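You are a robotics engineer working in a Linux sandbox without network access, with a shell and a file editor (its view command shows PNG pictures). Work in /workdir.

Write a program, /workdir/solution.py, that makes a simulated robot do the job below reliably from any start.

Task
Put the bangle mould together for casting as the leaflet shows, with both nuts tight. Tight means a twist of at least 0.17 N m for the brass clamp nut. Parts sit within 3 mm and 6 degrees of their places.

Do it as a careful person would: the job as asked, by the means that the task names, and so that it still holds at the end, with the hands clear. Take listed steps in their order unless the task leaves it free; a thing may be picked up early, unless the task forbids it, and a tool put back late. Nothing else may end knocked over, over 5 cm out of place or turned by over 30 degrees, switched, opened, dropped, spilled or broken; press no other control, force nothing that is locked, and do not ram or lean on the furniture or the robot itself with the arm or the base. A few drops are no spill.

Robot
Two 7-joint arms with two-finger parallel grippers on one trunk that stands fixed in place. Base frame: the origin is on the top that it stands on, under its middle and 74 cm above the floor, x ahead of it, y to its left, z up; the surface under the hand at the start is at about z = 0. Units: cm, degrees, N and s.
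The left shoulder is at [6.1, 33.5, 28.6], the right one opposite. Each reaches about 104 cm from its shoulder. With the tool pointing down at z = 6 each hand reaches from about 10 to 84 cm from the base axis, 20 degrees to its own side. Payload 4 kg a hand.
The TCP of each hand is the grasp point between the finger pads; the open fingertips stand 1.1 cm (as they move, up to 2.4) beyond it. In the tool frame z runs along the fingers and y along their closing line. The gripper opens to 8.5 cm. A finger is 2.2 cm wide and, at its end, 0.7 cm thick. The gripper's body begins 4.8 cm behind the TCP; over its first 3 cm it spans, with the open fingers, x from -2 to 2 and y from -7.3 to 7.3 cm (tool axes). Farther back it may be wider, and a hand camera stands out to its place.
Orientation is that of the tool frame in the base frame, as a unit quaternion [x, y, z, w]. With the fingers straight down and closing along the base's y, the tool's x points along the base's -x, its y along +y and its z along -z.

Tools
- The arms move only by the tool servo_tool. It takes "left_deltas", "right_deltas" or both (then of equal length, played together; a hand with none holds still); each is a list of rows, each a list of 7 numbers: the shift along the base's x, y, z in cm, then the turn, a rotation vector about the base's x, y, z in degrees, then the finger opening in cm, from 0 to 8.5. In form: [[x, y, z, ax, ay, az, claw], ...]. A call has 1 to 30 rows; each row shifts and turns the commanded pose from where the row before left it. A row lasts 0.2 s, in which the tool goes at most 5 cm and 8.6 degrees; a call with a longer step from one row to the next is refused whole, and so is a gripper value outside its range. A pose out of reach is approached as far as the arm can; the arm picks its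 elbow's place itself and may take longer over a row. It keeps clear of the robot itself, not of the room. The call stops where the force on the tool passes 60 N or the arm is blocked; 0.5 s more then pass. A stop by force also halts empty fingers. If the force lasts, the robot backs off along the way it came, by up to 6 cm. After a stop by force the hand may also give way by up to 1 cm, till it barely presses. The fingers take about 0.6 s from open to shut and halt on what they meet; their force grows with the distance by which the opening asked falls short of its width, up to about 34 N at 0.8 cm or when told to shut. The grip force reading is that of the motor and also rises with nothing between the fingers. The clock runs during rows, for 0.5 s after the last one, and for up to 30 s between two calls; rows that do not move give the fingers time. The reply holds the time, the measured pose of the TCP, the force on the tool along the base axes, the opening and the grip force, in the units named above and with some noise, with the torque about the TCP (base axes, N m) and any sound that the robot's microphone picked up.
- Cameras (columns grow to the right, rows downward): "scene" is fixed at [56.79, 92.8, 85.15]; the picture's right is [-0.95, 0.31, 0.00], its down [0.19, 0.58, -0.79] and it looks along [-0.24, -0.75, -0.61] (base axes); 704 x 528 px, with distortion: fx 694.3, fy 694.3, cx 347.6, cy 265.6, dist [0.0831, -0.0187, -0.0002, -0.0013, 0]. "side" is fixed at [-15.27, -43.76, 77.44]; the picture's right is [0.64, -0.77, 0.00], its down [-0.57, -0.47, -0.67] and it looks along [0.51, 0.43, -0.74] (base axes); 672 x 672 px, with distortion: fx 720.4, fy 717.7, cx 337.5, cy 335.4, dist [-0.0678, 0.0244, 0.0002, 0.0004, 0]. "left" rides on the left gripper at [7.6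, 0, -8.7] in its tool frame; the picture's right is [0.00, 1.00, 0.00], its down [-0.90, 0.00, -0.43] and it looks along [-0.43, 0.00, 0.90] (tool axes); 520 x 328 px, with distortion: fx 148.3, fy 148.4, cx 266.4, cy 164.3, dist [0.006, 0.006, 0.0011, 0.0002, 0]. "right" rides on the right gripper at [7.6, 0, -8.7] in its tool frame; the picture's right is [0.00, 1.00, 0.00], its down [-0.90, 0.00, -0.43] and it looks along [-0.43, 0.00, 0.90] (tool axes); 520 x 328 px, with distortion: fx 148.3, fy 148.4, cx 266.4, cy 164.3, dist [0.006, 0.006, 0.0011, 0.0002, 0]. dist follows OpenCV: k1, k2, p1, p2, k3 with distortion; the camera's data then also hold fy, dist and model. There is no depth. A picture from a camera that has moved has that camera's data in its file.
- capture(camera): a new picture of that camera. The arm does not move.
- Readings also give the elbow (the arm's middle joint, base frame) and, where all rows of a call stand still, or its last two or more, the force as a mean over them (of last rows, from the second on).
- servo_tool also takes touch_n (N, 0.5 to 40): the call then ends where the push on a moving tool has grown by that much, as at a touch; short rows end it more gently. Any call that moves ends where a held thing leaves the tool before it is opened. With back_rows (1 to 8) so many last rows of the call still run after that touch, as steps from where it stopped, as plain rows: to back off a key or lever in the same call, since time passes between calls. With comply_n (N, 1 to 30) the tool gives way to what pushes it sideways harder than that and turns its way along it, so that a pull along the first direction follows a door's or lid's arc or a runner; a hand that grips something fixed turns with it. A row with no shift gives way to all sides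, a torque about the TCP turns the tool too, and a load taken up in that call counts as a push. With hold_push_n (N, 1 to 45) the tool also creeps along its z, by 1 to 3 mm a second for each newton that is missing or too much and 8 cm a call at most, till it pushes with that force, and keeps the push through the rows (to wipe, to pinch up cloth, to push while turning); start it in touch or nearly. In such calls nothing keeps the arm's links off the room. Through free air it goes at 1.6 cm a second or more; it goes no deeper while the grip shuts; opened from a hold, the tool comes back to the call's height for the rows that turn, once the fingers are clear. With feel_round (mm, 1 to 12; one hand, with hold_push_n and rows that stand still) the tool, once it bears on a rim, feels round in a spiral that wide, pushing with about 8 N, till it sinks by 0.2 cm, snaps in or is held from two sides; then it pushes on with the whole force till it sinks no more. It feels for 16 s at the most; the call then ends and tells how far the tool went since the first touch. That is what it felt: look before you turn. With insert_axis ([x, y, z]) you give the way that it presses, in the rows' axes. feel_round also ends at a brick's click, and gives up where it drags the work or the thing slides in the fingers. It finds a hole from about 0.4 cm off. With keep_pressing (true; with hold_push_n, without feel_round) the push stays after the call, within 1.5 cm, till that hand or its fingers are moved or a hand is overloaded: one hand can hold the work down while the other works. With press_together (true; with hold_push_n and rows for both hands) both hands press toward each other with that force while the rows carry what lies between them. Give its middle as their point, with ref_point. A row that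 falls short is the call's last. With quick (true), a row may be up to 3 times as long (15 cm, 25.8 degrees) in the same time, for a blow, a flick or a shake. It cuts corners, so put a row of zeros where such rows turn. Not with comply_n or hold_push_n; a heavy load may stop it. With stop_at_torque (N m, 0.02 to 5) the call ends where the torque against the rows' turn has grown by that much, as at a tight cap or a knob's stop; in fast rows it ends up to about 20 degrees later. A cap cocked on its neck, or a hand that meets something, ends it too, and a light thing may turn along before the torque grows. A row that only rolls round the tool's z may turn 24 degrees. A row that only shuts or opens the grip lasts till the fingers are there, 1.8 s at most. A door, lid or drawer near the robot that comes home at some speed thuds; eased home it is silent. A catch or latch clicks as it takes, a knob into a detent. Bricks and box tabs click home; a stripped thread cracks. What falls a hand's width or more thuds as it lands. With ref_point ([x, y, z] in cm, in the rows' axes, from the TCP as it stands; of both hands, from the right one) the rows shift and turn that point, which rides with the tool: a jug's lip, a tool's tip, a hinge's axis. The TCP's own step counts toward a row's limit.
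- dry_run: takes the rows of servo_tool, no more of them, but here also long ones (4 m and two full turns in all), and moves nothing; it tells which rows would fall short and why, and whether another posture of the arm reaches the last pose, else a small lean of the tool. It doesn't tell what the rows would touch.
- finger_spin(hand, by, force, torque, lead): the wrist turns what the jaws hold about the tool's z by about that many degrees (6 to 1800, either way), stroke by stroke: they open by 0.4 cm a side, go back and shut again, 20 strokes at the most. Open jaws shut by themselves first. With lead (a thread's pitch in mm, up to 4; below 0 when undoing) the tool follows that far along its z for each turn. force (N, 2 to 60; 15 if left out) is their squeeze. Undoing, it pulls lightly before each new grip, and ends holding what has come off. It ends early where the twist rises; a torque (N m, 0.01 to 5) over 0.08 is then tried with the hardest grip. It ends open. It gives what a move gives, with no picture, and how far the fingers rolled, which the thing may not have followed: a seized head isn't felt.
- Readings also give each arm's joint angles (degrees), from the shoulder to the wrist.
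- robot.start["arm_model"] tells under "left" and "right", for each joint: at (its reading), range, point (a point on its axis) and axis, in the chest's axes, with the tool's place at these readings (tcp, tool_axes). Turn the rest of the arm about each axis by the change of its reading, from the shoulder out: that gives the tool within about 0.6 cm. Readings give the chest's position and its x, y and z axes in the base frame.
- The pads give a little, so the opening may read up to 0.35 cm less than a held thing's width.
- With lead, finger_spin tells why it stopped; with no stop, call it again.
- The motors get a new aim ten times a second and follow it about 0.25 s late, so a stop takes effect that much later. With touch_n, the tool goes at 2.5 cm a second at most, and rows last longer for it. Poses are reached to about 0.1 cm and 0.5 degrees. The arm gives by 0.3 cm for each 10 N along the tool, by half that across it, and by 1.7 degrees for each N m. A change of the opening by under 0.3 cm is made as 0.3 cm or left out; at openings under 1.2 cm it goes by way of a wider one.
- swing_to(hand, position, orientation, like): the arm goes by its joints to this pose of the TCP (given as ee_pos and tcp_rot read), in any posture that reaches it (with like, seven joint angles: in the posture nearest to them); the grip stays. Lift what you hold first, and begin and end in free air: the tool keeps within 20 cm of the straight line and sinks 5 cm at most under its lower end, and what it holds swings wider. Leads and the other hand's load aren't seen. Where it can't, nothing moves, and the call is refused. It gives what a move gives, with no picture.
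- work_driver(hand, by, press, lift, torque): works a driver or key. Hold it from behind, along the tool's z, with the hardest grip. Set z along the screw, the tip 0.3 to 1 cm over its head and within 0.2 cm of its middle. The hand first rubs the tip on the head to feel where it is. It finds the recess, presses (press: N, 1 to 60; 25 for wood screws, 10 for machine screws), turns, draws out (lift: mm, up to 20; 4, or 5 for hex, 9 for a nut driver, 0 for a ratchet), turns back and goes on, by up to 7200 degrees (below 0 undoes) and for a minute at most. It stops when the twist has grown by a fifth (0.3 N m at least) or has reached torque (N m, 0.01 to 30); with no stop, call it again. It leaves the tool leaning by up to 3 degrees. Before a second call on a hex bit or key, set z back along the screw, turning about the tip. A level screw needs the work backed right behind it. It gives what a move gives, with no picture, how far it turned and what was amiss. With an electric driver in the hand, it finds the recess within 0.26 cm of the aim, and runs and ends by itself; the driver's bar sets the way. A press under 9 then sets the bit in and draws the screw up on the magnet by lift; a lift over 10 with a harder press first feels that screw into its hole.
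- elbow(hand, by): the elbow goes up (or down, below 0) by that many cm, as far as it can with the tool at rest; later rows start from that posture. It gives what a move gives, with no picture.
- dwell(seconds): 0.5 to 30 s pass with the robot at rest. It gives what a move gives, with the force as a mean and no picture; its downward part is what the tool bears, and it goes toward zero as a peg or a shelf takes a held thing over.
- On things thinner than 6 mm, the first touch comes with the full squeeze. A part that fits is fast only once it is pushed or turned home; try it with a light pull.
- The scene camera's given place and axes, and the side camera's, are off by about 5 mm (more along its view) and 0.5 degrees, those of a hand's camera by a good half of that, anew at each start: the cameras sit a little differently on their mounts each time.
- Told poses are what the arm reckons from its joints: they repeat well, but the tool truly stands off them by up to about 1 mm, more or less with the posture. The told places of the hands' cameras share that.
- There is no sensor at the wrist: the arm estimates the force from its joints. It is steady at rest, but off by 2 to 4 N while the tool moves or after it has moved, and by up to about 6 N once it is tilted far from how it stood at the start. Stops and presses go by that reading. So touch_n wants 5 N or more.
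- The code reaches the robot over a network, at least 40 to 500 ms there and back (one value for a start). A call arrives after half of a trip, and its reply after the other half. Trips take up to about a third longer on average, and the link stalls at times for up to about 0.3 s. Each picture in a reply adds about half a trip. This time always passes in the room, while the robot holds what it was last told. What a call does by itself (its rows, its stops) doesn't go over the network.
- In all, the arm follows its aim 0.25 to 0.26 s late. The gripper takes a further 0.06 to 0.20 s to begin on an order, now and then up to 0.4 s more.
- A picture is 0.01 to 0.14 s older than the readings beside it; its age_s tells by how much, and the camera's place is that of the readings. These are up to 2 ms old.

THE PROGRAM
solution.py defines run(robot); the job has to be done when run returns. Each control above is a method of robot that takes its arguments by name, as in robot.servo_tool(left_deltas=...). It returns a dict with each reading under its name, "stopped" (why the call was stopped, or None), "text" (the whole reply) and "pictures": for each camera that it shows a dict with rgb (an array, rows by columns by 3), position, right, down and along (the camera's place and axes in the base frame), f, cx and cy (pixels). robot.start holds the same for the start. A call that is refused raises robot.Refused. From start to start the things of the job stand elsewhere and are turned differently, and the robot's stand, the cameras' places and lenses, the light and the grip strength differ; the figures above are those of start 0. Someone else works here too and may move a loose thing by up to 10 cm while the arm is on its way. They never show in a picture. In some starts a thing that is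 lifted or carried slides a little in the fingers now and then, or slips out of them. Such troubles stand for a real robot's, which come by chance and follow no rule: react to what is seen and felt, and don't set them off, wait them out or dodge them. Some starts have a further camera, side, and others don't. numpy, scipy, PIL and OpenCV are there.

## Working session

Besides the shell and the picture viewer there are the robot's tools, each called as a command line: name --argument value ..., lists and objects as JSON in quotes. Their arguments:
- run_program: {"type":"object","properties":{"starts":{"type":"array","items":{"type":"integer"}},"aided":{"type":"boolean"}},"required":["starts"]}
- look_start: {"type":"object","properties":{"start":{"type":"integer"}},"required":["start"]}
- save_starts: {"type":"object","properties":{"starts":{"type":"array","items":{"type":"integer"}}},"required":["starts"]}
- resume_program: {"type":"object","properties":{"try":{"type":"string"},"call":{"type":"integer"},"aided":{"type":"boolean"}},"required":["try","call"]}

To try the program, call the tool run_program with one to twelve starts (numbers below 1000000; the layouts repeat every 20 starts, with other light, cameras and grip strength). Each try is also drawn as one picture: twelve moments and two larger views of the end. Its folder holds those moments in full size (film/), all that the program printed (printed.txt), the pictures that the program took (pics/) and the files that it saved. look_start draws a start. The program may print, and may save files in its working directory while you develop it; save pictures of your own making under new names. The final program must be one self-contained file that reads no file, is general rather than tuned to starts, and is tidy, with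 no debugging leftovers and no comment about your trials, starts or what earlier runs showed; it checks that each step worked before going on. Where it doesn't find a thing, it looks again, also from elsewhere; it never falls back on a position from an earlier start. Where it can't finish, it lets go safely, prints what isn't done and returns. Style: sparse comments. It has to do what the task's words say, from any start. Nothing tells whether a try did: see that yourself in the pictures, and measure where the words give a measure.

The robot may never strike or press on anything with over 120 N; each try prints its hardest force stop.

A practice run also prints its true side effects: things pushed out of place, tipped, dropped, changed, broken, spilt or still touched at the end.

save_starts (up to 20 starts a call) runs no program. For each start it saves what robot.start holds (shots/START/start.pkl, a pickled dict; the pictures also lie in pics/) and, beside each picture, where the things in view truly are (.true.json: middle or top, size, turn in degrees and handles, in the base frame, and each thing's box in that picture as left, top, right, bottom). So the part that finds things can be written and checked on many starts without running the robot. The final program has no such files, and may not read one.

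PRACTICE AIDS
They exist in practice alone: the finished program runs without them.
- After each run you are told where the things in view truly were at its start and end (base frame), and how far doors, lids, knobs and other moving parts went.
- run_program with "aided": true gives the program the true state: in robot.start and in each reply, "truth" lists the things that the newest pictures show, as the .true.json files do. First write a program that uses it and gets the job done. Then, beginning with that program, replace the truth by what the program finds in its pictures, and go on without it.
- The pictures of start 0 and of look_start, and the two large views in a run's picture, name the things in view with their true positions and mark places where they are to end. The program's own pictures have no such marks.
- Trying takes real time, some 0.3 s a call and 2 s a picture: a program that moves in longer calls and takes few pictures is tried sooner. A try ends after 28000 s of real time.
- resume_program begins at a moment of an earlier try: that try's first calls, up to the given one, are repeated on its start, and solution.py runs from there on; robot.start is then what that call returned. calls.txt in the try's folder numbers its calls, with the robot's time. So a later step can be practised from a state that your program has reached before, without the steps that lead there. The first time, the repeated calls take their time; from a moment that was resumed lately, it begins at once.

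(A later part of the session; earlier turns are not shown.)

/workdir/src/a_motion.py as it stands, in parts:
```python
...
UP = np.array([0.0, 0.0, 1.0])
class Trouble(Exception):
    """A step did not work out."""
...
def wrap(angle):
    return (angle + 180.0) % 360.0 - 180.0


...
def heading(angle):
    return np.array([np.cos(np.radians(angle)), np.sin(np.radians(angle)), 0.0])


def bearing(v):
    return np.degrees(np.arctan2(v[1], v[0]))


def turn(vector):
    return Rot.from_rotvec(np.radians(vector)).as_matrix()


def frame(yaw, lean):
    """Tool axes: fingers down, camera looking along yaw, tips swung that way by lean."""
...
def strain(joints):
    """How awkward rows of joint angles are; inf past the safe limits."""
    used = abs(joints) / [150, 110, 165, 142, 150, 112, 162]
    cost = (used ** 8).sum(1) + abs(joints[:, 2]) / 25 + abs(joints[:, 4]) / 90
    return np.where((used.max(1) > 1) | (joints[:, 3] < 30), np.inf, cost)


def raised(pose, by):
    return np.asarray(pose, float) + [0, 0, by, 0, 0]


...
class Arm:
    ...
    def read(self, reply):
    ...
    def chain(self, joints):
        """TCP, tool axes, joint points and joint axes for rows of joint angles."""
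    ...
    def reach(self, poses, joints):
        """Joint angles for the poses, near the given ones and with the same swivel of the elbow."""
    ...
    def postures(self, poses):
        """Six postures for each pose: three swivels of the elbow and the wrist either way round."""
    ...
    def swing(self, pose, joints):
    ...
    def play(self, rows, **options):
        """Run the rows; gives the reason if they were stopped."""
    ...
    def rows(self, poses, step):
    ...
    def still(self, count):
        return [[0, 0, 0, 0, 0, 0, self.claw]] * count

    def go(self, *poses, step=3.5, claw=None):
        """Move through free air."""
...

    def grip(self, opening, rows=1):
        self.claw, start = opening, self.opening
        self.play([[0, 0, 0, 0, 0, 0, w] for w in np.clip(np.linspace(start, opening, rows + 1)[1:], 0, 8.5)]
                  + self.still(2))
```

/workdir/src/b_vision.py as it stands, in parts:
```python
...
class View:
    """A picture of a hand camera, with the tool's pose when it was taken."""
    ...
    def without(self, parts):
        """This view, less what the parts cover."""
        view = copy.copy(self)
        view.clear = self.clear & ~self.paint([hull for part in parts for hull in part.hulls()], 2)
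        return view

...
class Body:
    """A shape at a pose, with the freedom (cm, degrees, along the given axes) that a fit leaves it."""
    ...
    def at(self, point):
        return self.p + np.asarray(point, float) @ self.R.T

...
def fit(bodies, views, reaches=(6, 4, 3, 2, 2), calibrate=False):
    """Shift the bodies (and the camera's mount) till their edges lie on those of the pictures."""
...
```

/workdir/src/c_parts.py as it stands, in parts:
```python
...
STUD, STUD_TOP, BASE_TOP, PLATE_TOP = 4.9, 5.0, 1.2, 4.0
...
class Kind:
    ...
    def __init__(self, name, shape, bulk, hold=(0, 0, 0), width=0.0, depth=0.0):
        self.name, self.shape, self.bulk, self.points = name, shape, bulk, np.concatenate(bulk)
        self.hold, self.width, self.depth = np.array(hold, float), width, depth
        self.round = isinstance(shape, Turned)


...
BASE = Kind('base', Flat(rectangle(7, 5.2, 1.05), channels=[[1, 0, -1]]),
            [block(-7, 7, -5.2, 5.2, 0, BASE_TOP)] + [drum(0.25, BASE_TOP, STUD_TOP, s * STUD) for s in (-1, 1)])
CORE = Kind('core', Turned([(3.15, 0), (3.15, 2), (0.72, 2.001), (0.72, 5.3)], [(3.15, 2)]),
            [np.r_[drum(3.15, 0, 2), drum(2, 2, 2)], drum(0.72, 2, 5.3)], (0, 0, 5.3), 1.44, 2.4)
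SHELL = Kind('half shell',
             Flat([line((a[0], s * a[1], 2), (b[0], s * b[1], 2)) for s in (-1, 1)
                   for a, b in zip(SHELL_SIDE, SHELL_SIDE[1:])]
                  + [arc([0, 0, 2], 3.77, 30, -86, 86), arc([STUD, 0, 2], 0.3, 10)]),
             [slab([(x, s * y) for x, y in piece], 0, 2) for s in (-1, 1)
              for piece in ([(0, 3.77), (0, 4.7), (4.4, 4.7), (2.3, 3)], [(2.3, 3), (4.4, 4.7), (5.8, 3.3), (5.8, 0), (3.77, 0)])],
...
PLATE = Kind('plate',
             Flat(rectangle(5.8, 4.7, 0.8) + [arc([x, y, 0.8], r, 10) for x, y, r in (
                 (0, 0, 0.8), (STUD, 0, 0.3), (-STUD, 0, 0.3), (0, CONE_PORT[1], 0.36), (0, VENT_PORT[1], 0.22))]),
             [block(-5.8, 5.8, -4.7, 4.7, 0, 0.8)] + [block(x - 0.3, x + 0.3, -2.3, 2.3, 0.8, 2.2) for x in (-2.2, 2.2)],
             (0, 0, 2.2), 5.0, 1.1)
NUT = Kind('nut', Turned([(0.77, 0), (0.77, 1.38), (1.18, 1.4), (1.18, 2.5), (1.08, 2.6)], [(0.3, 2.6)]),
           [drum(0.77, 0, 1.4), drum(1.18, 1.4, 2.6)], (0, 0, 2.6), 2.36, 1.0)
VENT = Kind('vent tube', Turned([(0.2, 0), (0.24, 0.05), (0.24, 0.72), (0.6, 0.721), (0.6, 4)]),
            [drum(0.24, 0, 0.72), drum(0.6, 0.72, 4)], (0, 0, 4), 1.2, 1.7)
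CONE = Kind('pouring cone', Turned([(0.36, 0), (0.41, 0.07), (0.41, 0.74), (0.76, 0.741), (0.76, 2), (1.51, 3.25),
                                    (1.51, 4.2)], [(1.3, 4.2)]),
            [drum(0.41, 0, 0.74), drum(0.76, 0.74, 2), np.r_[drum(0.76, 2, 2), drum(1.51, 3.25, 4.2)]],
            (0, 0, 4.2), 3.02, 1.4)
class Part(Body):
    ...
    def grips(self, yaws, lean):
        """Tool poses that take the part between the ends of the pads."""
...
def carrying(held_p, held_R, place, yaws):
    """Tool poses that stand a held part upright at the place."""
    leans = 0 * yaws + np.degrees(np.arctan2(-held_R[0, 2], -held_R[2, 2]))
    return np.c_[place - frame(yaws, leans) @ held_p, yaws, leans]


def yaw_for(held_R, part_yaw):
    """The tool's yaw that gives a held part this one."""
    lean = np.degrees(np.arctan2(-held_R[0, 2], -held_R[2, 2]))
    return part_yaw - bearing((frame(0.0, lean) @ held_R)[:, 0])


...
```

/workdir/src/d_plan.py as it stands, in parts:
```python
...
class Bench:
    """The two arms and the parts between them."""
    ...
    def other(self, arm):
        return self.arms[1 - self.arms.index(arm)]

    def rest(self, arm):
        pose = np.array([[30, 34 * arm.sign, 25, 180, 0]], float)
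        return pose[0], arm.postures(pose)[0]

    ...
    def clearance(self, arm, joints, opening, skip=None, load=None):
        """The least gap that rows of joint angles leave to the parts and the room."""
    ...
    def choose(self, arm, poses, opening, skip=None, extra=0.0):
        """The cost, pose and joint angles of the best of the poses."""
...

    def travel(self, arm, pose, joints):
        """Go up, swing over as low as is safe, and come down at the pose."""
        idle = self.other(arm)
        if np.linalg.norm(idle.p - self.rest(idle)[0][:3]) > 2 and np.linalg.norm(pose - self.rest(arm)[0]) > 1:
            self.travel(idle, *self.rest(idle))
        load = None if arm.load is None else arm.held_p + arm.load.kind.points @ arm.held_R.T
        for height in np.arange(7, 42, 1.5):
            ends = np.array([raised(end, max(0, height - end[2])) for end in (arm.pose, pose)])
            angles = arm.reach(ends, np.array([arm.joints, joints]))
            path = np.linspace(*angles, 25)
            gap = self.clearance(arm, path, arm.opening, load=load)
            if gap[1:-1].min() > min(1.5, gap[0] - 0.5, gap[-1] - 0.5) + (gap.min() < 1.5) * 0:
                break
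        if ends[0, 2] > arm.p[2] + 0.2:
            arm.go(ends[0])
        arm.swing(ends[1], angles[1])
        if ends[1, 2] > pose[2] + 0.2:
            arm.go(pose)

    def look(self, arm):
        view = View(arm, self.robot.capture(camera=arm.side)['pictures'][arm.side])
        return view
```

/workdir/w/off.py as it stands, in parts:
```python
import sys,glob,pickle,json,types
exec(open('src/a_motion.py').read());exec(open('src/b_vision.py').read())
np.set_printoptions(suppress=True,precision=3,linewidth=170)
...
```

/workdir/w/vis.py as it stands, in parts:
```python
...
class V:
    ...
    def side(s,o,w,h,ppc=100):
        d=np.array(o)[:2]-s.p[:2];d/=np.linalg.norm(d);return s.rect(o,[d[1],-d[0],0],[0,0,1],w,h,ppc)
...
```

```bash
cd /workdir; python3 - <<'E'
s=open('src/d_plan.py').read()
a=s.index("    def travel(");
s=s[:a]+'''    def travel(self, arm, pose, joints):
        """Go up, swing over as low as is safe, and come down at the pose."""
        idle = self.other(arm)
        if not np.array_equal(pose, self.rest(arm)[0]):
            self.park(idle)
        load = None if arm.load is None else arm.held_p + arm.load.kind.points @ arm.held_R.T
        lowest = box((-1.1, 1.1), (0,), (2.5,)) if load is None else load
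        ways = []
        for height in np.arange(9, 40, 1.0):
            ends = np.array([raised(end, max(0, height - end[2])) for end in (arm.pose, pose)])
            angles = arm.reach(ends, np.array([arm.joints, joints]))
            if abs(angles).max() < 175:
                path = np.linspace(*angles, 25)
                p, R = arm.chain(path)[:2]
                gap = min(self.clearance(arm, path, arm.opening, load=load).min(), (p[:, 2] + lowest @ R[:, 2].T).min() - 5)
                ways.append((gap, ends, angles[1]))
                if gap > 1.5:
                    break
        gap, ends, joints = max(ways, key=lambda way: way[0], default=(-9, None, None))
        if gap < -3:
            raise Trouble(f'the {arm.side} arm has no clear way')
        if ends[0, 2] > arm.p[2] + 0.2:
            arm.go(ends[0])
        arm.swing(ends[1], joints)
        if ends[1, 2] > pose[2] + 0.2:
            arm.go(pose)

    def park(self, arm):
        pose, joints = self.rest(arm)
        if np.linalg.norm(arm.p - pose[:3]) > 2:
            self.travel(arm, pose, joints)

    def look(self, arm):
        return View(arm, self.robot.capture(camera=arm.side)['pictures'][arm.side])

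    def plan(self, part, seats, arms):
        """The hand, grip and seat that serve best for carrying the part to one of the seats."""
        kind, best = part.kind, (np.inf,)
        every = np.arange(0, 360, 15.0)
        if not part.upright:
            yaws = bearing(part.R[:, 2]) + np.array([0.0, 180.0])
        else:
            yaws = every if kind.round else part.yaw + np.array([90.0, 270.0])
        for lean in sorted(np.arange(-55, 56, 5.0), key=lambda lean: abs(lean + 0.1 + 40 * (not part.upright))):
            slant = abs(lean) / 8 + 2 * bool(lean) if part.upright else abs(lean + 40) / 15
            if slant > best[0] or (part.upright and abs(lean) > 40):
                break
            for arm in arms:
                for group in [yaws] if part.upright and kind.round else yaws[:, None]:
                    cost, grip, joints = self.choose(arm, part.grips(group, lean), kind.opening, part)
                    R = frame(grip[3], grip[4])
                    held_p, held_R = (part.p - grip[:3]) @ R, R.T @ part.R
                    for seat in seats if cost + slant < best[0] else ():
                        total = cost + slant + self.landing(arm, part, held_p, held_R, seat)[0]
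                        if total < best[0]:
                            best = (total, arm, grip, joints, seat)
        if len(best) == 1:
            raise Trouble(f'no hand can take the {kind.name} where it is')
        return best[1:]

    def landing(self, arm, part, held_p, held_R, seat):
        yaws = np.arange(0, 360, 15.0) if part.kind.round else np.array([yaw_for(held_R, seat.yaw)])
        poses = carrying(held_p, held_R, seat.p + seat.short * UP, yaws)
        return self.choose(arm, poses, part.kind.width + 0.6, part)
'''
open('src/d_plan.py','w').write(s)
s=open('src/c_parts.py').read()
s=s.replace('''        self.round = isinstance(shape, Turned)
''','''        self.round, self.opening = isinstance(shape, Turned), width + 2.0
''')
open('src/c_parts.py','w').write(s)
E
cat > w/t11.py <<'E'
import pickle,types,time
for f in 'a_motion b_vision c_parts d_plan'.split(): exec(open(f'src/{f}.py').read())
np.set_printoptions(suppress=True,precision=1,linewidth=170)
L=pickle.load(open('w/layouts.pkl','rb'))
K={'mould base plate':BASE,'mould core':CORE,'pink half shell':SHELL,'blue mould plate':PLATE,'brass clamp nut':NUT,'green vent tube':VENT,'orange pouring cone':CONE}
def topart(t):
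    k=K[t['name']];R=turn([0,0,t['yaw']]);c=np.array(t['centre'],float)
    if t['tilt']>20: R=turn([0,0,t['yaw']+90])@turn([0,t['tilt'],0])
    return Part(k,c-R@[2.9*(k is SHELL),0,t['size'][2]/2],R)
if __name__=='__main__':
  import sys
  for s in map(int,sys.argv[1:]):
    rob=types.SimpleNamespace(start=pickle.load(open(f'shots/{s}/start.pkl','rb')));B=Bench(rob)
    B.parts=[topart(t) for t in L[s] if t['name'] in K];B.front=max(p.p[0] for p in B.parts if p.kind is not SHELL)+7
    base=[p for p in B.parts if p.kind is BASE][0];S=lambda p,y,short=0:types.SimpleNamespace(p=base.at(p),yaw=base.yaw+y,short=short)
    print('==',s,base.p,round(base.yaw))
    steps=[(CORE,[S([0,0,1.2],0)]),(SHELL,[S([0,0,1.2],0,1),S([0,0,1.2],180,1)]),(SHELL,None),(PLATE,[S([0,0,3.2],0),S([0,0,3.2],180)]),(NUT,[S([4.9,0,4],0,.7),S([-4.9,0,4],0,.7)]),(NUT,None),(VENT,[S([0,-3.43,3.28],0)]),(CONE,[S([0,3.45,3.26],0)])]
    for kind,seats in steps:
        seats=seats or left;part=[p for p in B.parts if p.kind is kind and not p.fitted][0];t=time.time()
        try: arm,grip,j,seat=B.plan(part,seats,B.arms)
        except Trouble as e: print(e);left=seats;continue
        R=frame(grip[3],grip[4]);c,pose,j2=B.landing(arm,part,(part.p-grip[:3])@R,R.T@part.R,seat)
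        print(f'{kind.name[:6]:6}',arm.side[0],grip,j.round(),'gap',B.clearance(arm,j[None],kind.opening,part),'->',pose[3:],j2.round(),B.clearance(arm,j2[None],kind.width+.6,part),round(time.time()-t,1))
        left=[x for x in seats if x is not seat];part.p,part.R,part.fitted=seat.p,turn([0,0,seat.yaw]),True
E
python3 w/t11.py 0 3 11 14 19
```

```text
== 0 [34.7  2.3  0. ] -111
core   l [ 22.9  24.2   6.1 150.   15. ] [ 28.  26.   0. 138.   1.  31.   1.] gap [5.] -> [135.  15.] [46. 43.  0. 93. -0. 59. -1.] [2.] 0.8
half s l [ 31.7  30.1   4.1 446.    0. ] [  6.  28.   0. 141.  -0.  12.  88.] gap [3.7] -> [-201.   -0.] [ 52.  37.   0. 106.  -0.  37. -31.] [0.2] 0.7
half s l [ 33.1  21.2   4.1 169.    0. ] [ 23.  29.   0. 134.  -0.  17. -12.] gap [3.7] -> [159.   0.] [ 41.  34.   0. 114.  -0.  32. -20.] [0.2] 0.6
plate  r [ 34.8 -20.    3.7 180.    0. ] [ 24.  31.   0. 131.  -0.  18. -24.] gap [2.6] -> [-201.   -0.] [ 51.  38.   0. 103.  -0.  39. -72.] [0.5] 0.4
nut    r [ 30.3 -32.5   4.1 180.    5. ] [  1.  28.   0. 139.  -0.  18.  -1.] gap [3.5] -> [255.   5.] [ 50.  33.   0. 107.   3.  45.  23.] [1.5] 0.6
nut    l [ 29.1 -11.1   4.5 165.    0. ] [ 62.  44.   0.  95.  -0.  41. -47.] gap [1.8] -> [75.  0.] [ 40.  30.   0. 113.  -0.  37.  65.] [1.4] 0.2
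vent t r [ 24.8 -28.9   5.5 195.   15. ] [ 13.  28.   0. 138.   1.  29.   1.] gap [4.4] -> [330.  15.] [ 66.  36.   0. 105.  22.  43.  67.] [0.6] 1.9
pourin l [ 23.3 -13.5   6.2  90.    0. ] [69. 42.  0. 95. -0. 43. 21.] gap [2.8] -> [120.   0.] [ 45.  35.   0. 103.  -0.  42.  15.] [0.7] 0.3
== 3 [36.5 -2.2  0. ] 134
core   l [ 28.2  19.7   5.9 105.    0. ] [ 31.  24.   0. 140.  -0.  16.  44.] gap [3.8] -> [90.  0.] [ 49.  39.   0. 101.  -0.  40.  41.] [2.3] 0.2
half s l [ 38.3  26.8   4.1 191.    0. ] [ 11.  31.   0. 128.  -0.  20. -22.] gap [3.7] -> [404.   0.] [49. 44.  0. 91. -0. 45. 87.] [0.2] 0.8
half s r [ 38.6  17.2   4.1 185.    0. ] [ 57.  54.   0.  71.   0.  55. -52.] gap [3.7] -> [224.   0.] [ 51.  37.   0. 107.   0.  36.  -7.] [0.2] 0.7
plate  r [ 39.8 -25.    3.7 180.    0. ] [ 13.  33.   0. 125.   0.  22. -13.] gap [2.6] -> [224.   0.] [ 45.  36.   0. 108.   0.  36.  -1.] [0.5] 0.5
nut    r [ 32.6 -38.    4.  270.    0. ] [-11.  28.   0. 139.   0.  13. 101.] gap [2.2] -> [315.   0.] [ 52.  34.   0. 106.   0.  40.  83.] [1.6] 0.3
nut    r [ 28.  -31.1   4.7 180.   10. ] [  4.  28.   0. 138.  -2.  24.  -2.] gap [3.9] -> [135.  10.] [ 32.  35.   0. 105. -14.  44. -66.] [1.7] 0.9
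vent t l [ 34.  -22.    3.4   1.  -30. ] [ 51.  73.   0.  36. -23.  90. 132.] gap [0.6] -> [255.  60.] [  7.  54.   0. 114. -75.  62. -13.] [0.3] 1.9
pourin l [ 31.7 -17.2   5.7 165.    0. ] [ 63.  49.   0.  79.  -0.  52. -48.] gap [2.] -> [75.  0.] [ 53.  37.   0. 100.  -0.  43.  52.] [0.7] 0.3
== 11 [18.9  6.7  0. ] -54
core   l [ 19.2  31.7   6.1 180.   25. ] [  3.  30.   0. 140.  -2.  35.  -1.] gap [4.6] -> [120.  25.] [ 62.  39.   0. 109.  -1.  57.  -2.] [2.9] 1.1
half s l [ 29.3  33.8   4.2 173.    5. ] [ -1.  28.   0. 141.   3.  17.   6.] gap [2.1] -> [-144.    5.] [ 58.  29.   0. 126. -12.  25. -83.] [0.3] 0.9
half s l [ 28.4  27.1   4.2 173.    5. ] [ 14.  28.   0. 141.  -2.  17.  -5.] gap [2.9] -> [216.   5.] [  40.   26.  -25.  142.   23.   15. -120.] [0.3] 1.1
plate  l [ 29.8 -15.    3.7 180.    0. ] [ 63.  48.   0.  87.   0.  45. -63.] gap [2.6] -> [-144.   -0.] [  64.   25.    0.  134.   -0.   21. -100.] [0.5] 0.8
nut    l [ 21.3 -22.    4.7 255.   15. ] [  70.   45.    0.   94.  -17.   30. -130.] gap [1.7] -> [120.  15.] [ 62.  33.   0. 109.  -1.  53.  -1.] [1.7] 1.1
nut    l [ 22.1 -13.2   4.5 135.    0. ] [ 71.  43.   0.  97.  -0.  40. -26.] gap [2.1] -> [120.   0.] [ 66.  17.   0. 140.  -0.  22.  -6.] [1.4] 0.3
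vent t l [ 20.5 -26.    2.7  84.  -45. ] [ 66.  51.   0. 114.  41. -33. -14.] gap [0.4] -> [135.  45.] [ 59.  53.   0.  89. -10.  82.  -9.] [0.2] 2.2
pourin r [ 17.9 -29.4   5.4 195.   30. ] [ 15.  34.   0. 138.  -0.  38.  -0.] gap [3.9] -> [210.  30.] [ 59.  52.   0.  76. -14.  79. -23.] [1.2] 1.8
== 14 [31.1  2.7  0. ] 126
core   l [ 27.8  32.2   6.1 180.   10. ] [  1.  25.   0. 138.  -1.  27.  -1.] gap [5.2] -> [135.  10.] [ 50.  37.   0. 105.  -1.  48.  -4.] [3.3] 1.0
half s l [ 38.7  29.9   4.1 184.    0. ] [  5.  31.   0. 128.   0.  21.  -9.] gap [1.7] -> [216.   0.] [ 51.  37.   0. 107.  -0.  36. -87.] [0.2] 0.6
half s l [ 33.8  20.5   4.1 209.    0. ] [ 24.  30.   0. 133.   0.  18. -53.] gap [3.7] -> [36.  0.] [ 50.  30.   0. 124.   0.  26.  94.] [0.2] 1.0
plate  l [ 39.8 -20.    3.7 180.    0. ] [ 57.  58.   0.  62.  -0.  59. -57.] gap [1.7] -> [216.   0.] [ 50.  33.   0. 115.  -0.  32. -86.] [0.5] 0.7
nut    r [ 26.9 -29.    4.7 150.   10. ] [  3.  27.   0. 141. -15.  21. -18.] gap [2.1] -> [300.  10.] [66. 39.  0. 96. 10. 52. 47.] [1.6] 1.0
nut    r [ 28.6 -34.3   4.1 180.    5. ] [ -3.  28.   0. 142.   1.  16.   2.] gap [3.5] -> [300.   5.] [ 52.  33.   0. 107.   7.  42.  63.] [1.5] 0.4
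vent t l [ 36.9 -12.2   5.3 105.    0. ] [55. 48.  0. 84. -0. 49. 20.] gap [4.1] -> [180.   0.] [ 45.  31.   0. 114.  -0.  35. -45.] [0.4] 1.1
pourin r [ 42.8 -33.1   2.8 144.   -5. ] [  2.  35.   0. 125.  11.  16. -49.] gap [1.3] -> [270. -80.] [  5.  78.   0. 139.  80. -85.  37.] [0.2] 1.9
== 19 [22.9  4.6  0. ] 165
core   r [ 18.2  25.4   6.1 105.   25. ] [  71.   44.    0.   98.  -40.   21. -110.] gap [1.9] -> [240.  25.] [64. 49.  0. 84. -2. 72. -3.] [2.1] 1.3
half s l [ 24.9  35.3   4.3 182.   15. ] [ -6.  30.   0. 139.   2.  26.   2.] gap [3.3] -> [435.  15.] [ 63.  37.   0. 110.  14.  45.  31.] [0.3] 0.9
half s l [ 28.5  22.7   4.1 361.    0. ] [  5.  30. -25. 142.  50.  16. 103.] gap [3.7] -> [75.  0.] [ 65.  27.   0. 133.   0.  21.  40.] [0.2] 1.2
plate  r [ 29.8 -20.    3.7 180.    0. ] [ 28.  29.   0. 139.  -0.  12. -28.] gap [2.8] -> [255.   0.] [ 66.  34.   0. 112.  -0.  34.   9.] [0.5] 0.6
nut    l [ 21.8 -22.9   4.7 270.   15. ] [  72.   45.    0.   94.  -10.   27. -153.] gap [1.6] -> [150.  15.] [ 49.  35.   0. 105.  -6.  54. -15.] [1.6] 1.2
nut    r [ 30.6 -28.9   4.6 195.    5. ] [ 10.  28.   0. 137.   1.  20.   4.] gap [1.8] -> [165.   5.] [ 68.  31.   0. 111.  -8.  38. -77.] [1.7] 0.6
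vent t l [ 21.7 -19.2   5.3  45.    0. ] [ 59.  51. -25.  83.  25.  52.  43.] gap [2.] -> [105.   0.] [ 54.  24.   0. 130.   0.  26.  21.] [0.4] 1.7
pourin r [ 25.6 -29.9   5.8 195.   10. ] [ 10.  25.   0. 141.   2.  24.   3.] gap [5.2] -> [255.  10.] [ 66.  34.   0. 107.   2.  49.   7.] [0.8] 1.5
```

```bash
cd /workdir; python3 - <<'E'
s=open('src/a_motion.py').read()
s=s.replace('''    def grip(self,''','''    def settle(self, pose):
        for _ in range(5):
            if np.linalg.norm(self.p - pose[:3]) < 0.02 and abs(wrap(self.pose[3:] - pose[3:])).max() < 0.15:
                break
            self.go(pose)
            print('     settle', self.p - pose[:3], wrap(self.pose[3:] - pose[3:]))

    def lower(self, pose, step=0.4, touch=7):
        """Go down gently; tells whether nothing was in the way."""
        return not self.play(self.rows([pose], step) + self.still(1), touch_n=touch)

    def grip(self,''')
open('src/a_motion.py','w').write(s)
s=open('src/d_plan.py').read()
s=s.replace('''                    R = frame(grip[3], grip[4])
                    held_p, held_R''','''                    cost += max(0.0, -arm.sign * part.p[1]) / 4
                    R = frame(grip[3], grip[4])
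                    held_p, held_R''')
open('src/d_plan.py','w').write(s)
E
cat > w/x4.py <<'E'


import types
K={'mould base plate':BASE,'mould core':CORE,'pink half shell':SHELL,'blue mould plate':PLATE,'brass clamp nut':NUT,'green vent tube':VENT,'orange pouring cone':CONE}
def topart(t):
    k=K[t['name']];R=turn([0,0,t['yaw']]);c=np.array(t['centre'],float)
    if t['tilt']>20: R=turn([0,0,t['yaw']+90])@turn([0,t['tilt'],0])
    return Part(k,c-R@[2.9*(k is SHELL),0,t['size'][2]/2],R)

class Seat:
    def __init__(self, on, at, yaw, entry, short=0.0):
        self.on, self.at, self.turn, self.entry, self.short = on, np.array(at, float), yaw, entry, short
    p = property(lambda self: self.on.at(self.at))
    yaw = property(lambda self: self.on.yaw + self.turn)

class Job(Bench):
    def of(self, kind):
        return [p for p in self.parts if p.kind is kind]

    def calibrate(self, arm, part):
        centre = part.at(part.kind.points.mean(0))
        out = centre - arm.shoulder
        spot = arm.shoulder + heading(bearing(out)) * max(25.5, np.hypot(*out[:2])) + 9 * UP
        views = []
        for k in (-135, -45, 45, 135):
            pose = np.r_[spot, bearing(out) + 180 + k, 0]
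            self.travel(arm, pose, arm.postures(pose[None])[0])
            views.append(self.look(arm))
        part.freedom = np.array([1, 1, 0, 0, 0, 5.])
        fit([part], views, (12, 10, 8, 6, 4, 3, 2, 2), True)
        arm.calibrated = True
        print('calib', arm.side, arm.mount, part.p, part.yaw, part.match)

    def aside(self, arm, pose, joints):
        poses = np.array([pose + np.r_[7 * heading(pose[3] + k), 0, 0] for k in (0, 45, -45, 90, -90)])
        angles = arm.reach(poses, joints)
        cost = strain(angles) + [0, .5, .5, 1, 1] + 10 * (self.clearance(arm, angles, 8.5) < 1)
        return poses[cost.argmin()], angles[cost.argmin()]

    def pick(self, part, seats):
        arm, grip, joints, seat = self.plan(part, seats, self.arms)
        print('PICK', part.kind.name, arm.side, grip, joints)
        hover, before = raised(grip, 6), part.yaw
        self.travel(arm, *self.aside(arm, hover, joints))
        views = [self.look(arm)]
        arm.go(hover, claw=part.kind.opening)
        views.append(self.look(arm))
        old = part.p.copy()
        part.freedom = np.array([1, 1, .3, 0, 0, 0 if part.kind.round else 5.])
        fit([part], views, (4, 3, 2, 2))
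        print('   refined', old, part.p - old, part.yaw - before, part.match, part.seen)
        if part.kind in (CORE, NUT) or np.linalg.norm(part.p - old) > .3: part.p = old
        part.p[2] = old[2]
        grip = part.grips(np.array([grip[3] + part.yaw - before]), grip[4])[0]
        arm.go(raised(grip, 2.5))
        if not arm.lower(grip, 0.5, 10): raise Trouble('touched')
        arm.settle(grip)
        self.look(arm)
        arm.grip(max(0, part.kind.width - 1.0))
        arm.load, arm.held_p, arm.held_R = part, (part.p - arm.p) @ arm.R, arm.R.T @ part.R
        print('   held', arm.held_p, arm.opening)
        arm.held_p[1] -= (arm.held_p + arm.held_R @ part.kind.hold)[1]
        self.look(arm)
        arm.go(raised(arm.pose, 4), step=1.5)
        self.in_hand(arm, self.look(arm))
        return arm, seat

    def in_hand(self, arm, view):
        part = arm.load
        part.p, part.R = arm.p + arm.R @ arm.held_p, arm.R @ arm.held_R
        b = Body(part.shape, part.p, part.R, (.3, .1, .3, 1, 3, 0 if part.kind.round else 1), arm.R)
        b.pivot = part.kind.hold
        fit([b], [view], (4, 3, 2, 2))
        print('   in hand', (b.p - part.p) @ arm.R, Rot.from_matrix(arm.R.T @ b.R @ part.R.T @ arm.R).as_rotvec(degrees=True), b.match, b.seen)

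    def place(self, arm, seat):
        part = arm.load
        cost, pose, joints = self.landing(arm, part, arm.held_p, arm.held_R, seat)
        print('PLACE', part.kind.name, pose, joints)
        hover = raised(pose, 8.5 - seat.p[2] - seat.short)
        self.travel(arm, *self.aside(arm, hover, joints))
        views = []
        for k in range(2):
            if k: arm.go(hover)
            view = self.look(arm); self.in_hand(arm, view)
            views.append(view.without([p for p in self.parts if p is part or (p.fitted and p is not seat.on and p.p[2] > seat.on.p[2])]))
        on = seat.on; old, oy = on.p.copy(), on.yaw
        on.freedom = np.array([1, 1, 0, 0, 0, 5.])
        fit([on], views, (4, 3, 2, 2))
        print('   target', old, on.p - old, on.yaw - oy, on.match, on.seen)
        yaw = np.array([pose[3] if part.kind.round else yaw_for(arm.held_R, seat.yaw)])
        home = carrying(arm.held_p, arm.held_R, seat.p, yaw)[0]
        above = raised(home, seat.entry + 0.3 - seat.p[2])
        arm.go(raised(above, .5), step=1.5); arm.settle(above)
        self.look(arm)
        free = arm.lower(raised(home, seat.short), 0.2)
        print('   lowered', free, arm.p - home[:3])
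        self.look(arm)
        if arm.p[2] - home[2] > seat.short + 0.25:
            arm.play(arm.still(3), hold_push_n=10, feel_round=3, insert_axis=[0, 0, -1])
            print('   felt', arm.p - home[:3])
            self.look(arm)
        return home

    def release(self, arm, seat):
        part = arm.load
        arm.grip(part.kind.width + 0.7)
        arm.load = None
        part.p, part.R, part.fitted = seat.p, turn([0, 0, seat.yaw]), True
        self.look(arm)
        arm.go(raised(arm.pose, 5), step=1.5)
        self.look(arm)

def run(robot):
    J = Job(robot)
    J.parts = [topart(t) for t in robot.start['truth'] if t['name'] in K]
    print([(p.kind.name, p.p) for p in J.parts])
    J.front = max(p.at(p.kind.points.mean(0))[0] for p in J.parts) + 7
    for arm in J.arms: J.park(arm)
    for arm in J.arms: J.look(arm)
    J.calibrate(J.arms[1], J.of(PLATE)[0])
    J.calibrate(J.arms[0], max(J.of(SHELL), key=lambda p: np.linalg.norm(p.p - J.arms[0].shoulder)))
    base, plate = J.of(BASE)[0], J.of(PLATE)[0]
    steps = [(CORE, [Seat(base, (0, 0, 1.2), 0, 2.25)]),
             (SHELL, [Seat(base, (0, 0, 1.2), y, 5, 0.95) for y in (0, 180)]),
             (PLATE, [Seat(base, (0, 0, 3.2), y, 6.5) for y in (0, 180)])]
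    for kind, seats in steps:
        for part in J.of(kind):
            arm, seat = J.pick(part, seats)
            J.place(arm, seat); J.release(arm, seat); seats.remove(seat)
    seats = [Seat(plate, (x, 0, 0.8), 0, 5, 0.0) for x in (STUD, -STUD)]
    arm, seat = J.pick(J.of(NUT)[0], seats)
    J.place(arm, seat)
E
cat src/a_motion.py src/b_vision.py src/c_parts.py src/d_plan.py w/x4.py w/dbg.py > solution.py
```

```text
(no output)
```

run_program --starts '[7]' --aided true

```text
start 7: the program crashed; ended at 8 s after 1 calls; force stops 0; side effects: none; picture: runs/006_start7/film.png
truly, at the start (base frame, cm): mould base plate middle [37.2, -1.5, 2.5], turned 103.0 degrees; mould core middle [29.6, 21.0, 3.2], turned -90.0 degrees; pink half shell middle [39.8, 26.2, 1.5], turned -90.0 degrees; pink half shell middle [39.8, 15.8, 1.5], turned 90.0 degrees; blue mould plate middle [39.8, -25.0, 1.6], turned -90.0 degrees; orange pouring cone middle [28.3, -18.5, 3.1], turned -90.0 degrees; green vent tube middle [31.3, -22.4, 2.5], turned -78.0 degrees; brass clamp nut middle [31.9, -27.0, 1.8], turned 155.0 degrees; brass clamp nut middle [38.4, -34.0, 1.8], turned 63.0 degrees; leaflet middle [61.9, -4.8, 13.3], turned -88.0 degrees; grey felt tray middle [35.8, 21.0, 0.6], turned -90.0 degrees; black felt tray middle [35.8, -25.0, 0.9], turned -90.0 degrees
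truly, at the end (base frame, cm): mould base plate middle [37.2, -1.5, 2.5], turned 103.0 degrees; mould core middle [29.6, 21.0, 3.2], turned -90.0 degrees; pink half shell middle [39.8, 26.2, 1.5], turned -90.0 degrees; pink half shell middle [39.8, 15.8, 1.5], turned 90.0 degrees; blue mould plate middle [39.8, -25.0, 1.6], turned -90.0 degrees; orange pouring cone middle [28.3, -18.5, 3.1], turned -90.0 degrees; green vent tube middle [31.3, -22.4, 2.5], turned -78.0 degrees; brass clamp nut middle [31.9, -27.0, 1.8], turned 155.0 degrees; brass clamp nut middle [38.4, -34.0, 1.8], turned 63.0 degrees; grey felt tray middle [35.8, 21.0, 0.6], turned -90.0 degrees; black felt tray middle [35.8, -25.0, 0.9], turned -90.0 degrees; leaflet middle [61.9, -4.8, 13.3], turned -88.0 degrees
[('base', array([37.2, -1.5,  0. ])), ('core', array([29.6 , 21.  ,  0.55])), ('half shell', array([39.8, 29.1,  0.5])), ('half shell', array([39.8, 12.9,  0.5])), ('plate', array([ 39.8, -25. ,   0.5])), ('pouring cone', array([ 28.3, -18.5,   1. ])), ('vent tube', array([ 31.3, -22.4,   0.5])), ('nut', array([ 31.9, -27. ,   0.5])), ('nut', array([ 38.4, -34. ,   0.5]))]
  #1 7.6 swing_to l {'position': [30.0, 34.0, 25.0]} [30.01, 34.02, 24.98] F [-0.4, -1.2, -0.7] T [0.24, -0.05, 0.01] w 8.5 0.1 J [1, -5, 4, 123, 0, 62, 2]
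Traceback (most recent call last):
  File "solution.py", line 812, in run
    _run(spy)
    ~~~~^^^^^
  File "solution.py", line 768, in run
    for arm in J.arms: J.park(arm)
                       ~~~~~~^^^^^
  File "solution.py", line 615, in park
    self.travel(arm, pose, joints)
    ~~~~~~~~~~~^^^^^^^^^^^^^^^^^^^
  File "solution.py", line 605, in travel
    raise Trouble(f'the {arm.side} arm has no clear way')
<run_path>.Trouble: the right arm has no clear way
```

```bash
cd /workdir; python3 - <<'E'
s=open('w/x4.py').read()
s=s.replace('''    for arm in J.arms: J.park(arm)
''','''    for arm in J.arms:
        arm.go(raised(arm.pose, max(1, 31 - arm.p[2]))); arm.swing(*J.rest(arm))
''')
open('w/x4.py','w').write(s)
E
cat src/a_motion.py src/b_vision.py src/c_parts.py src/d_plan.py w/x4.py w/dbg.py > solution.py
```

```text
(no output)
```

run_program --starts '[7]' --aided true

```text
start 7: the program crashed; ended at 115 s after 52 calls; force stops 0; side effects: none; picture: runs/007_start7/film.png
truly, at the start (base frame, cm): mould base plate middle [37.2, -1.5, 2.5], turned 103.0 degrees; mould core middle [29.6, 21.0, 3.2], turned -90.0 degrees; pink half shell middle [39.8, 26.2, 1.5], turned -90.0 degrees; pink half shell middle [39.8, 15.8, 1.5], turned 90.0 degrees; blue mould plate middle [39.8, -25.0, 1.6], turned -90.0 degrees; orange pouring cone middle [28.3, -18.5, 3.1], turned -90.0 degrees; green vent tube middle [31.3, -22.4, 2.5], turned -78.0 degrees; brass clamp nut middle [31.9, -27.0, 1.8], turned 155.0 degrees; brass clamp nut middle [38.4, -34.0, 1.8], turned 63.0 degrees; leaflet middle [61.9, -4.8, 13.3], turned -88.0 degrees; grey felt tray middle [35.8, 21.0, 0.6], turned -90.0 degrees; black felt tray middle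 [35.8, -25.0, 0.9], turned -90.0 degrees
truly, at the end (base frame, cm): mould base plate middle [37.2, -1.5, 2.5], turned 103.0 degrees; mould core middle [29.4, 21.1, 3.2], turned -85.0 degrees; pink half shell middle [39.8, 26.2, 1.5], turned -90.0 degrees; pink half shell middle [39.8, 15.8, 1.5], turned 90.0 degrees; blue mould plate middle [39.8, -25.0, 1.6], turned -90.0 degrees; orange pouring cone middle [28.3, -18.5, 3.1], turned -90.0 degrees; green vent tube middle [31.3, -22.4, 2.5], turned -78.0 degrees; brass clamp nut middle [31.9, -27.0, 1.8], turned 155.0 degrees; brass clamp nut middle [38.4, -34.0, 1.8], turned 63.0 degrees; grey felt tray middle [35.8, 21.0, 0.6], turned -90.0 degrees; black felt tray middle [35.8, -25.0, 0.9], turned -90.0 degrees; leaflet middle [61.9, -4.8, 13.3], turned -88.0 degrees
 47]
     settle [ 0.02  0.   -0.02] [-0.46 -0.64]
  #43 106.5 servo_tool l  [29.57, 20.95, 5.88] F [0.2, -1.0, -0.1] T [0.26, 0.07, -0.08] w 3.46 0.0 J [26, 24, -1, 139, 3, 17, 45]
     settle [-0.03 -0.05 -0.03] [0.11 0.14]
  #44 107.8 servo_tool l  [29.66, 21.03, 5.99] F [-0.4, -0.8, 0.5] T [0.25, -0.02, -0.09] w 3.46 0.0 J [26, 24, -1, 139, 3, 17, 45]
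     settle [0.06 0.03 0.08] [0.11 0.14]
  #45 108.8 servo_tool l  [29.55, 21.04, 5.82] F [-0.5, -1.0, 0.8] T [0.31, -0.08, -0.1] w 3.46 0.0 J [25, 25, -2, 139, 2, 17, 46]
     settle [-0.05  0.04 -0.09] [ 0.11 -0.12]
  #46 109.8 servo_tool l  [29.6, 20.95, 5.94] F [-2.0, 0.8, 0.1] T [0.06, -0.29, -0.07] w 3.46 0.1 J [26, 24, -2, 139, 3, 17, 46]
     settle [ 0.   -0.05  0.03] [-0.46  0.14]
  #47 capture {'camera': 'left'}
  #48 111.7 servo_tool l  [29.61, 20.96, 5.94] F [-1.9, 0.6, 0.2] T [0.08, -0.24, -0.08] w 1.57 34.0 J [26, 24, -2, 139, 3, 17, 46]
   held [-0.03  0.02  5.39] 1.57
  #49 capture {'camera': 'left'}
  #50 113.5 servo_tool l  [29.57, 20.97, 9.96] F [-1.7, 0.2, -1.6] T [0.0, -0.26, -0.03] w 1.57 34.3 J [24, 17, -3, 136, 2, 28, 46]
  #51 capture {'camera': 'left'}
   in hand [-0.17 -0.02  0.3 ] [ 0.07 -0.4  -0.  ] 0.9093857921969205 0.6666666666666666
PLACE core [ 37.24  -1.52   6.59 135.     0.14] [ 47.69  38.59   0.   100.99  -0.01  40.56  -2.67]
  #52 115.1 servo_tool l  [29.53, 21.0, 12.01] F [-1.7, -0.6, -0.4] T [0.19, -0.3, -0.01] w 0.35 0.1 J [24, 13, -3, 135, 2, 32, 46] stopped in row 2 (left hand): the held thing left the tool; the commanded pose is now the measured one
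Traceback (most recent call last):
  File "solution.py", line 813, in run
    _run(spy)
    ~~~~^^^^^
  File "solution.py", line 780, in run
    J.place(arm, seat); J.release(arm, seat); seats.remove(seat)
    ~~~~~~~^^^^^^^^^^^
  File "solution.py", line 730, in place
    self.travel(arm, *self.aside(arm, hover, joints))
    ~~~~~~~~~~~^^^^^^^^^^^^^^^^^^^^^^^^^^^^^^^^^^^^^^
  File "solution.py", line 607, in travel
    arm.go(ends[0])
    ~~~~~~^^^^^^^^^
  File "solution.py", line 169, in go
    raise Trouble(f'the {self.side} arm was stopped: {stopped}')
<run_path>.Trouble: the left arm was stopped: stopped in row 2 (left hand): the held thing left the tool; the commanded pose is now the measured one
```

```bash
cd /workdir; cut -c1-190 runs/007_start7/printed.txt | head -80; ls runs/007_start7/pics | grep png
```

```text
[('base', array([37.2, -1.5,  0. ])), ('core', array([29.6 , 21.  ,  0.55])), ('half shell', array([39.8, 29.1,  0.5])), ('half shell', array([39.8, 12.9,  0.5])), ('plate', array([ 39.8, -2
  #1 1.3 servo_tool l  [45.6, 5.96, 30.98] F [-1.4, -2.7, -0.3] T [0.45, -0.23, 0.01] w 8.5 0.1 J [20, 26, -23, 75, 10, 81, 137]
  #2 8.8 swing_to l {'position': [30.0, 34.0, 25.0]} [29.99, 34.04, 24.99] F [-1.3, -1.1, 2.6] T [0.19, -0.2, -0.03] w 8.5 0.0 J [-1, -5, 1, 123, 0, 62, 2]
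  #3 10.1 servo_tool r  [45.33, -40.09, 31.04] F [0.9, -1.2, -1.6] T [0.33, -0.03, -0.02] w 8.5 0.1 J [44, 28, 83, 93, -28, 84, -138]
  #4 18.0 swing_to r {'position': [30.0, -34.0, 25.0]} [30.01, -34.01, 25.0] F [1.8, -1.7, -0.1] T [0.36, 0.18, 0.15] w 8.5 0.0 J [-3, -5, 0, 123, 0, 63, 3]
  #5 capture {'camera': 'left'}
  #6 capture {'camera': 'right'}
  #7 26.1 swing_to r {'position': [39.80186138613861, -24.994059405940593, 9.0]} [39.81, -25.02, 8.99] F [0.4, -1.8, 0.6] T [0.39, -0.04, 0.0] w 8.5 0.1 J [15, 25, 2, 122, -2, 32, -133]
  #8 capture {'camera': 'right'}
  #9 27.4 servo_tool r  [39.79, -24.97, 10.0] F [0.9, -1.6, -1.5] T [0.4, 0.0, -0.09] w 8.5 0.0 J [15, 24, 2, 122, -2, 34, -133]
  #10 32.7 swing_to r {'position': [39.80186138613861, -24.994059405940593, 10.0]} [39.79, -24.98, 9.99] F [0.7, -2.7, -0.1] T [0.61, -0.16, 0.05] w 8.5 0.1 J [13, 24, 0, 122, 0, 34, -46]
  #11 33.8 servo_tool r  [39.79, -25.04, 8.99] F [0.7, -1.9, -0.1] T [0.47, 0.13, 0.17] w 8.5 0.0 J [12, 25, -1, 122, 0, 32, -44]
  #12 capture {'camera': 'right'}
  #13 35.1 servo_tool r  [39.8, -24.98, 10.05] F [1.1, -1.8, -1.8] T [0.38, 0.15, -0.33] w 8.5 0.1 J [12, 24, -1, 122, 0, 34, -44]
  #14 40.4 swing_to r {'position': [39.80186138613861, -24.994059405940593, 10.0]} [39.81, -24.96, 10.02] F [1.3, -0.8, 0.4] T [0.15, -0.05, 0.1] w 8.5 0.1 J [13, 24, -1, 122, 1, 34, 44]
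  #15 41.5 servo_tool r  [39.79, -25.05, 8.96] F [1.9, -1.0, 1.4] T [0.31, 0.01, 0.1] w 8.5 0.0 J [12, 26, -1, 122, 0, 32, 44]
  #16 capture {'camera': 'right'}
  #17 42.9 servo_tool r  [39.75, -25.02, 10.05] F [1.1, -1.1, -0.3] T [0.27, -0.1, 0.0] w 8.5 0.0 J [13, 24, -1, 122, 1, 34, 44]
  #18 48.2 swing_to r {'position': [39.80186138613861, -24.994059405940593, 10.0]} [39.82, -25.03, 9.97] F [0.4, -1.3, 0.9] T [0.32, 0.07, 0.06] w 8.5 0.1 J [13, 24, 0, 122, 0, 34, 136]
  #19 49.2 servo_tool r  [39.72, -24.95, 8.99] F [0.8, -2.1, 1.1] T [0.57, 0.24, 0.12] w 8.5 0.2 J [14, 25, 0, 122, 0, 32, 135]
  #20 capture {'camera': 'right'}
calib right [-0.14  0.16  0.3  -0.02 -0.09  0.  ] [ 39.86 -24.99   0.5 ] -89.96829663760518 0.952637175629197
  #21 51.0 servo_tool r  [39.8, -25.0, 10.07] F [0.7, -0.9, -0.1] T [0.19, 0.24, -0.01] w 8.5 0.0 J [13, 24, 0, 122, 0, 34, 135]
  #22 58.6 swing_to r {'position': [30.0, -34.0, 25.0]} [29.97, -34.06, 25.0] F [0.7, -0.6, -0.1] T [0.38, 0.0, 0.05] w 8.5 0.0 J [-4, -5, -1, 123, 0, 62, 3]
  #23 66.2 swing_to l {'position': [39.79999999999999, 16.175, 9.0]} [39.82, 16.19, 8.99] F [-1.3, -0.1, 3.0] T [-0.03, -0.28, 0.04] w 8.5 0.1 J [27, 28, 2, 117, -2, 35, 137]
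  #24 capture {'camera': 'left'}
  #25 67.5 servo_tool l  [39.82, 16.22, 9.97] F [-1.2, -0.4, 0.9] T [-0.03, -0.29, 0.05] w 8.5 0.0 J [28, 27, 2, 116, -1, 37, 136]
  #26 73.0 swing_to l {'position': [39.79999999999999, 16.175, 10.0]} [39.79, 16.18, 9.97] F [-1.4, 0.1, 0.5] T [0.01, -0.29, -0.1] w 8.5 0.1 J [26, 27, 0, 116, 0, 37, 46]
  #27 74.0 servo_tool l  [39.83, 16.15, 9.09] F [-1.9, -0.9, 0.3] T [0.11, -0.34, -0.08] w 8.5 0.1 J [26, 28, 0, 117, -1, 35, 46]
  #28 capture {'camera': 'left'}
  #29 79.6 swing_to l {'position': [39.79999999999999, 16.175, 9.0]} [39.83, 16.14, 8.98] F [-0.7, -0.6, 0.0] T [0.18, -0.14, 0.0] w 8.5 0.1 J [27, 28, 0, 117, 0, 35, -45]
  #30 capture {'camera': 'left'}
  #31 81.0 servo_tool l  [39.78, 16.17, 10.03] F [-0.7, -0.2, 1.2] T [0.08, -0.2, 0.0] w 8.5 0.1 J [27, 27, 0, 117, 0, 36, -45]
  #32 86.2 swing_to l {'position': [39.79999999999999, 16.175, 10.0]} [39.76, 16.17, 9.98] F [-0.4, 0.4, 0.1] T [-0.04, -0.04, 0.04] w 8.5 0.1 J [29, 27, 3, 117, -2, 37, -133]
  #33 87.3 servo_tool l  [39.84, 16.16, 8.99] F [0.0, -2.0, 2.9] T [0.3, 0.01, 0.11] w 8.5 0.1 J [29, 28, 3, 117, -2, 35, -132]
  #34 capture {'camera': 'left'}
calib left [-0.06  0.09  0.21  0.18 -0.03  0.  ] [39.84 12.93  0.5 ] 90.20211928540199 0.9773082463642256
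PICK core left [ 29.6   21.     5.91 105.     0.  ] [ 26.67  24.31   0.   138.75   0.    16.94  48.34]
  #35 88.9 servo_tool l  [39.83, 16.17, 10.07] F [0.0, 0.0, -0.7] T [0.05, -0.01, 0.01] w 8.5 0.0 J [29, 27, 3, 116, -2, 37, -132]
  #36 99.5 swing_to l {'position': [27.788266684282355, 27.761480784023476, 11.907473218127041]} [27.79, 27.73, 11.96] F [-0.7, -0.1, 0.2] T [-0.02, -0.14, -0.07] w 8.5 0.1 J [11, 9, -2, 141
  #37 capture {'camera': 'left'}
  #38 101.0 servo_tool l  [29.6, 20.98, 11.81] F [-1.1, 1.0, -1.0] T [-0.11, -0.1, -0.06] w 3.46 0.0 J [25, 14, -2, 134, 2, 32, 46]
  #39 capture {'camera': 'left'}
   refined [29.6  21.    0.55] [ 0.03  0.06 -0.17] 0.0 0.9067101690691748 1.0
  #40 102.4 servo_tool l  [29.61, 21.04, 8.49] F [-1.2, -0.7, 1.1] T [0.26, -0.25, -0.02] w 3.46 0.0 J [24, 20, -2, 137, 2, 24, 47]
  #41 104.4 servo_tool l {'touch_n': 10} [29.62, 20.99, 5.89] F [-0.1, -1.4, 1.5] T [0.32, -0.06, -0.08] w 3.46 0.0 J [26, 24, -1, 139, 3, 17, 45]
  #42 105.4 servo_tool l  [29.62, 21.0, 5.89] F [-0.5, -1.3, 0.3] T [0.26, -0.1, -0.04] w 3.46 0.0 J [24, 24, -3, 139, 2, 16, 47]
     settle [ 0.02  0.   -0.02] [-0.46 -0.64]
  #43 106.5 servo_tool l  [29.57, 20.95, 5.88] F [0.2, -1.0, -0.1] T [0.26, 0.07, -0.08] w 3.46 0.0 J [26, 24, -1, 139, 3, 17, 45]
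     settle [-0.03 -0.05 -0.03] [0.11 0.14]
  #44 107.8 servo_tool l  [29.66, 21.03, 5.99] F [-0.4, -0.8, 0.5] T [0.25, -0.02, -0.09] w 3.46 0.0 J [26, 24, -1, 139, 3, 17, 45]
     settle [0.06 0.03 0.08] [0.11 0.14]
  #45 108.8 servo_tool l  [29.55, 21.04, 5.82] F [-0.5, -1.0, 0.8] T [0.31, -0.08, -0.1] w 3.46 0.0 J [25, 25, -2, 139, 2, 17, 46]
     settle [-0.05  0.04 -0.09] [ 0.11 -0.12]
  #46 109.8 servo_tool l  [29.6, 20.95, 5.94] F [-2.0, 0.8, 0.1] T [0.06, -0.29, -0.07] w 3.46 0.1 J [26, 24, -2, 139, 3, 17, 46]
     settle [ 0.   -0.05  0.03] [-0.46  0.14]
  #47 capture {'camera': 'left'}
  #48 111.7 servo_tool l  [29.61, 20.96, 5.94] F [-1.9, 0.6, 0.2] T [0.08, -0.24, -0.08] w 1.57 34.0 J [26, 24, -2, 139, 3, 17, 46]
   held [-0.03  0.02  5.39] 1.57
  #49 capture {'camera': 'left'}
  #50 113.5 servo_tool l  [29.57, 20.97, 9.96] F [-1.7, 0.2, -1.6] T [0.0, -0.26, -0.03] w 1.57 34.3 J [24, 17, -3, 136, 2, 28, 46]
  #51 capture {'camera': 'left'}
   in hand [-0.17 -0.02  0.3 ] [ 0.07 -0.4  -0.  ] 0.9093857921969205 0.6666666666666666
PLACE core [ 37.24  -1.52   6.59 135.     0.14] [ 47.69  38.59   0.   100.99  -0.01  40.56  -2.67]
  #52 115.1 servo_tool l  [29.53, 21.0, 12.01] F [-1.7, -0.6, -0.4] T [0.19, -0.3, -0.01] w 0.35 0.1 J [24, 13, -3, 135, 2, 32, 46] stopped in row 2 (left hand): the held thing left the tool
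Traceback (most recent call last):
  File "solution.py", line 813, in run
    _run(spy)
    ~~~~^^^^^
  File "solution.py", line 780, in run
    J.place(arm, seat); J.release(arm, seat); seats.remove(seat)
    ~~~~~~~^^^^^^^^^^^
  File "solution.py", line 730, in place
    self.travel(arm, *self.aside(arm, hover, joints))
    ~~~~~~~~~~~^^^^^^^^^^^^^^^^^^^^^^^^^^^^^^^^^^^^^^
  File "solution.py", line 607, in travel
000_left.png
000_right.png
000_scene.png
000_side.png
007_left.png
008_right.png
011_right.png
016_right.png
021_right.png
026_right.png
032_left.png
037_left.png
040_left.png
045_left.png
049_left.png
051_left.png
060_left.png
063_left.png
065_left.png
```

```bash
cd /workdir; cat > w/x5.py <<'E'


def run(robot):
    B = Bench(robot); L, R = B.arms
    for arm in B.arms:
        arm.go(raised(arm.pose, max(1, 31 - arm.p[2]))); arm.swing(*B.rest(arm))
    pose = np.array([33, -2, 12, 200, 0.]); R.swing(pose, R.postures(pose[None])[0])
    cmd = pose[:3].copy()
    def do(d, n=1, rest=1, **kw):
        nonlocal cmd
        R.play([[*d, 0, 0, 0, 8.5]] * n + R.still(rest), **kw); cmd = cmd + np.array(d) * n
        print('ERR', d, n, rest, kw, R.p - cmd, wrap(R.pose[3:] - pose[3:]), 'tilt', np.degrees(R.R[2, 1]).round(2))
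    for i in range(5): do([0, 0, 0], 0)
    for i in range(2): R.read(robot.dwell(seconds=1)); print('ERR dwell', R.p - cmd)
    for i in range(6): do([.02, 0, 0])
    for i in range(6): do([0, .05, 0])
    for i in range(6): do([0, 0, -.2])
    for i in range(4): do([0, 0, -.1], 3, 4)
    for i in range(3): do([0, 0, 1.]); do([0, 0, -.2], 5, touch_n=7)
    for i in range(3): do([0, 0, 0], 0, 10)
    for i in range(3): do([0, 0, 0], 0, 1, comply_n=10)
E
cat src/a_motion.py src/b_vision.py src/c_parts.py src/d_plan.py w/x5.py w/dbg.py > solution.py
```

```text
(no output)
```

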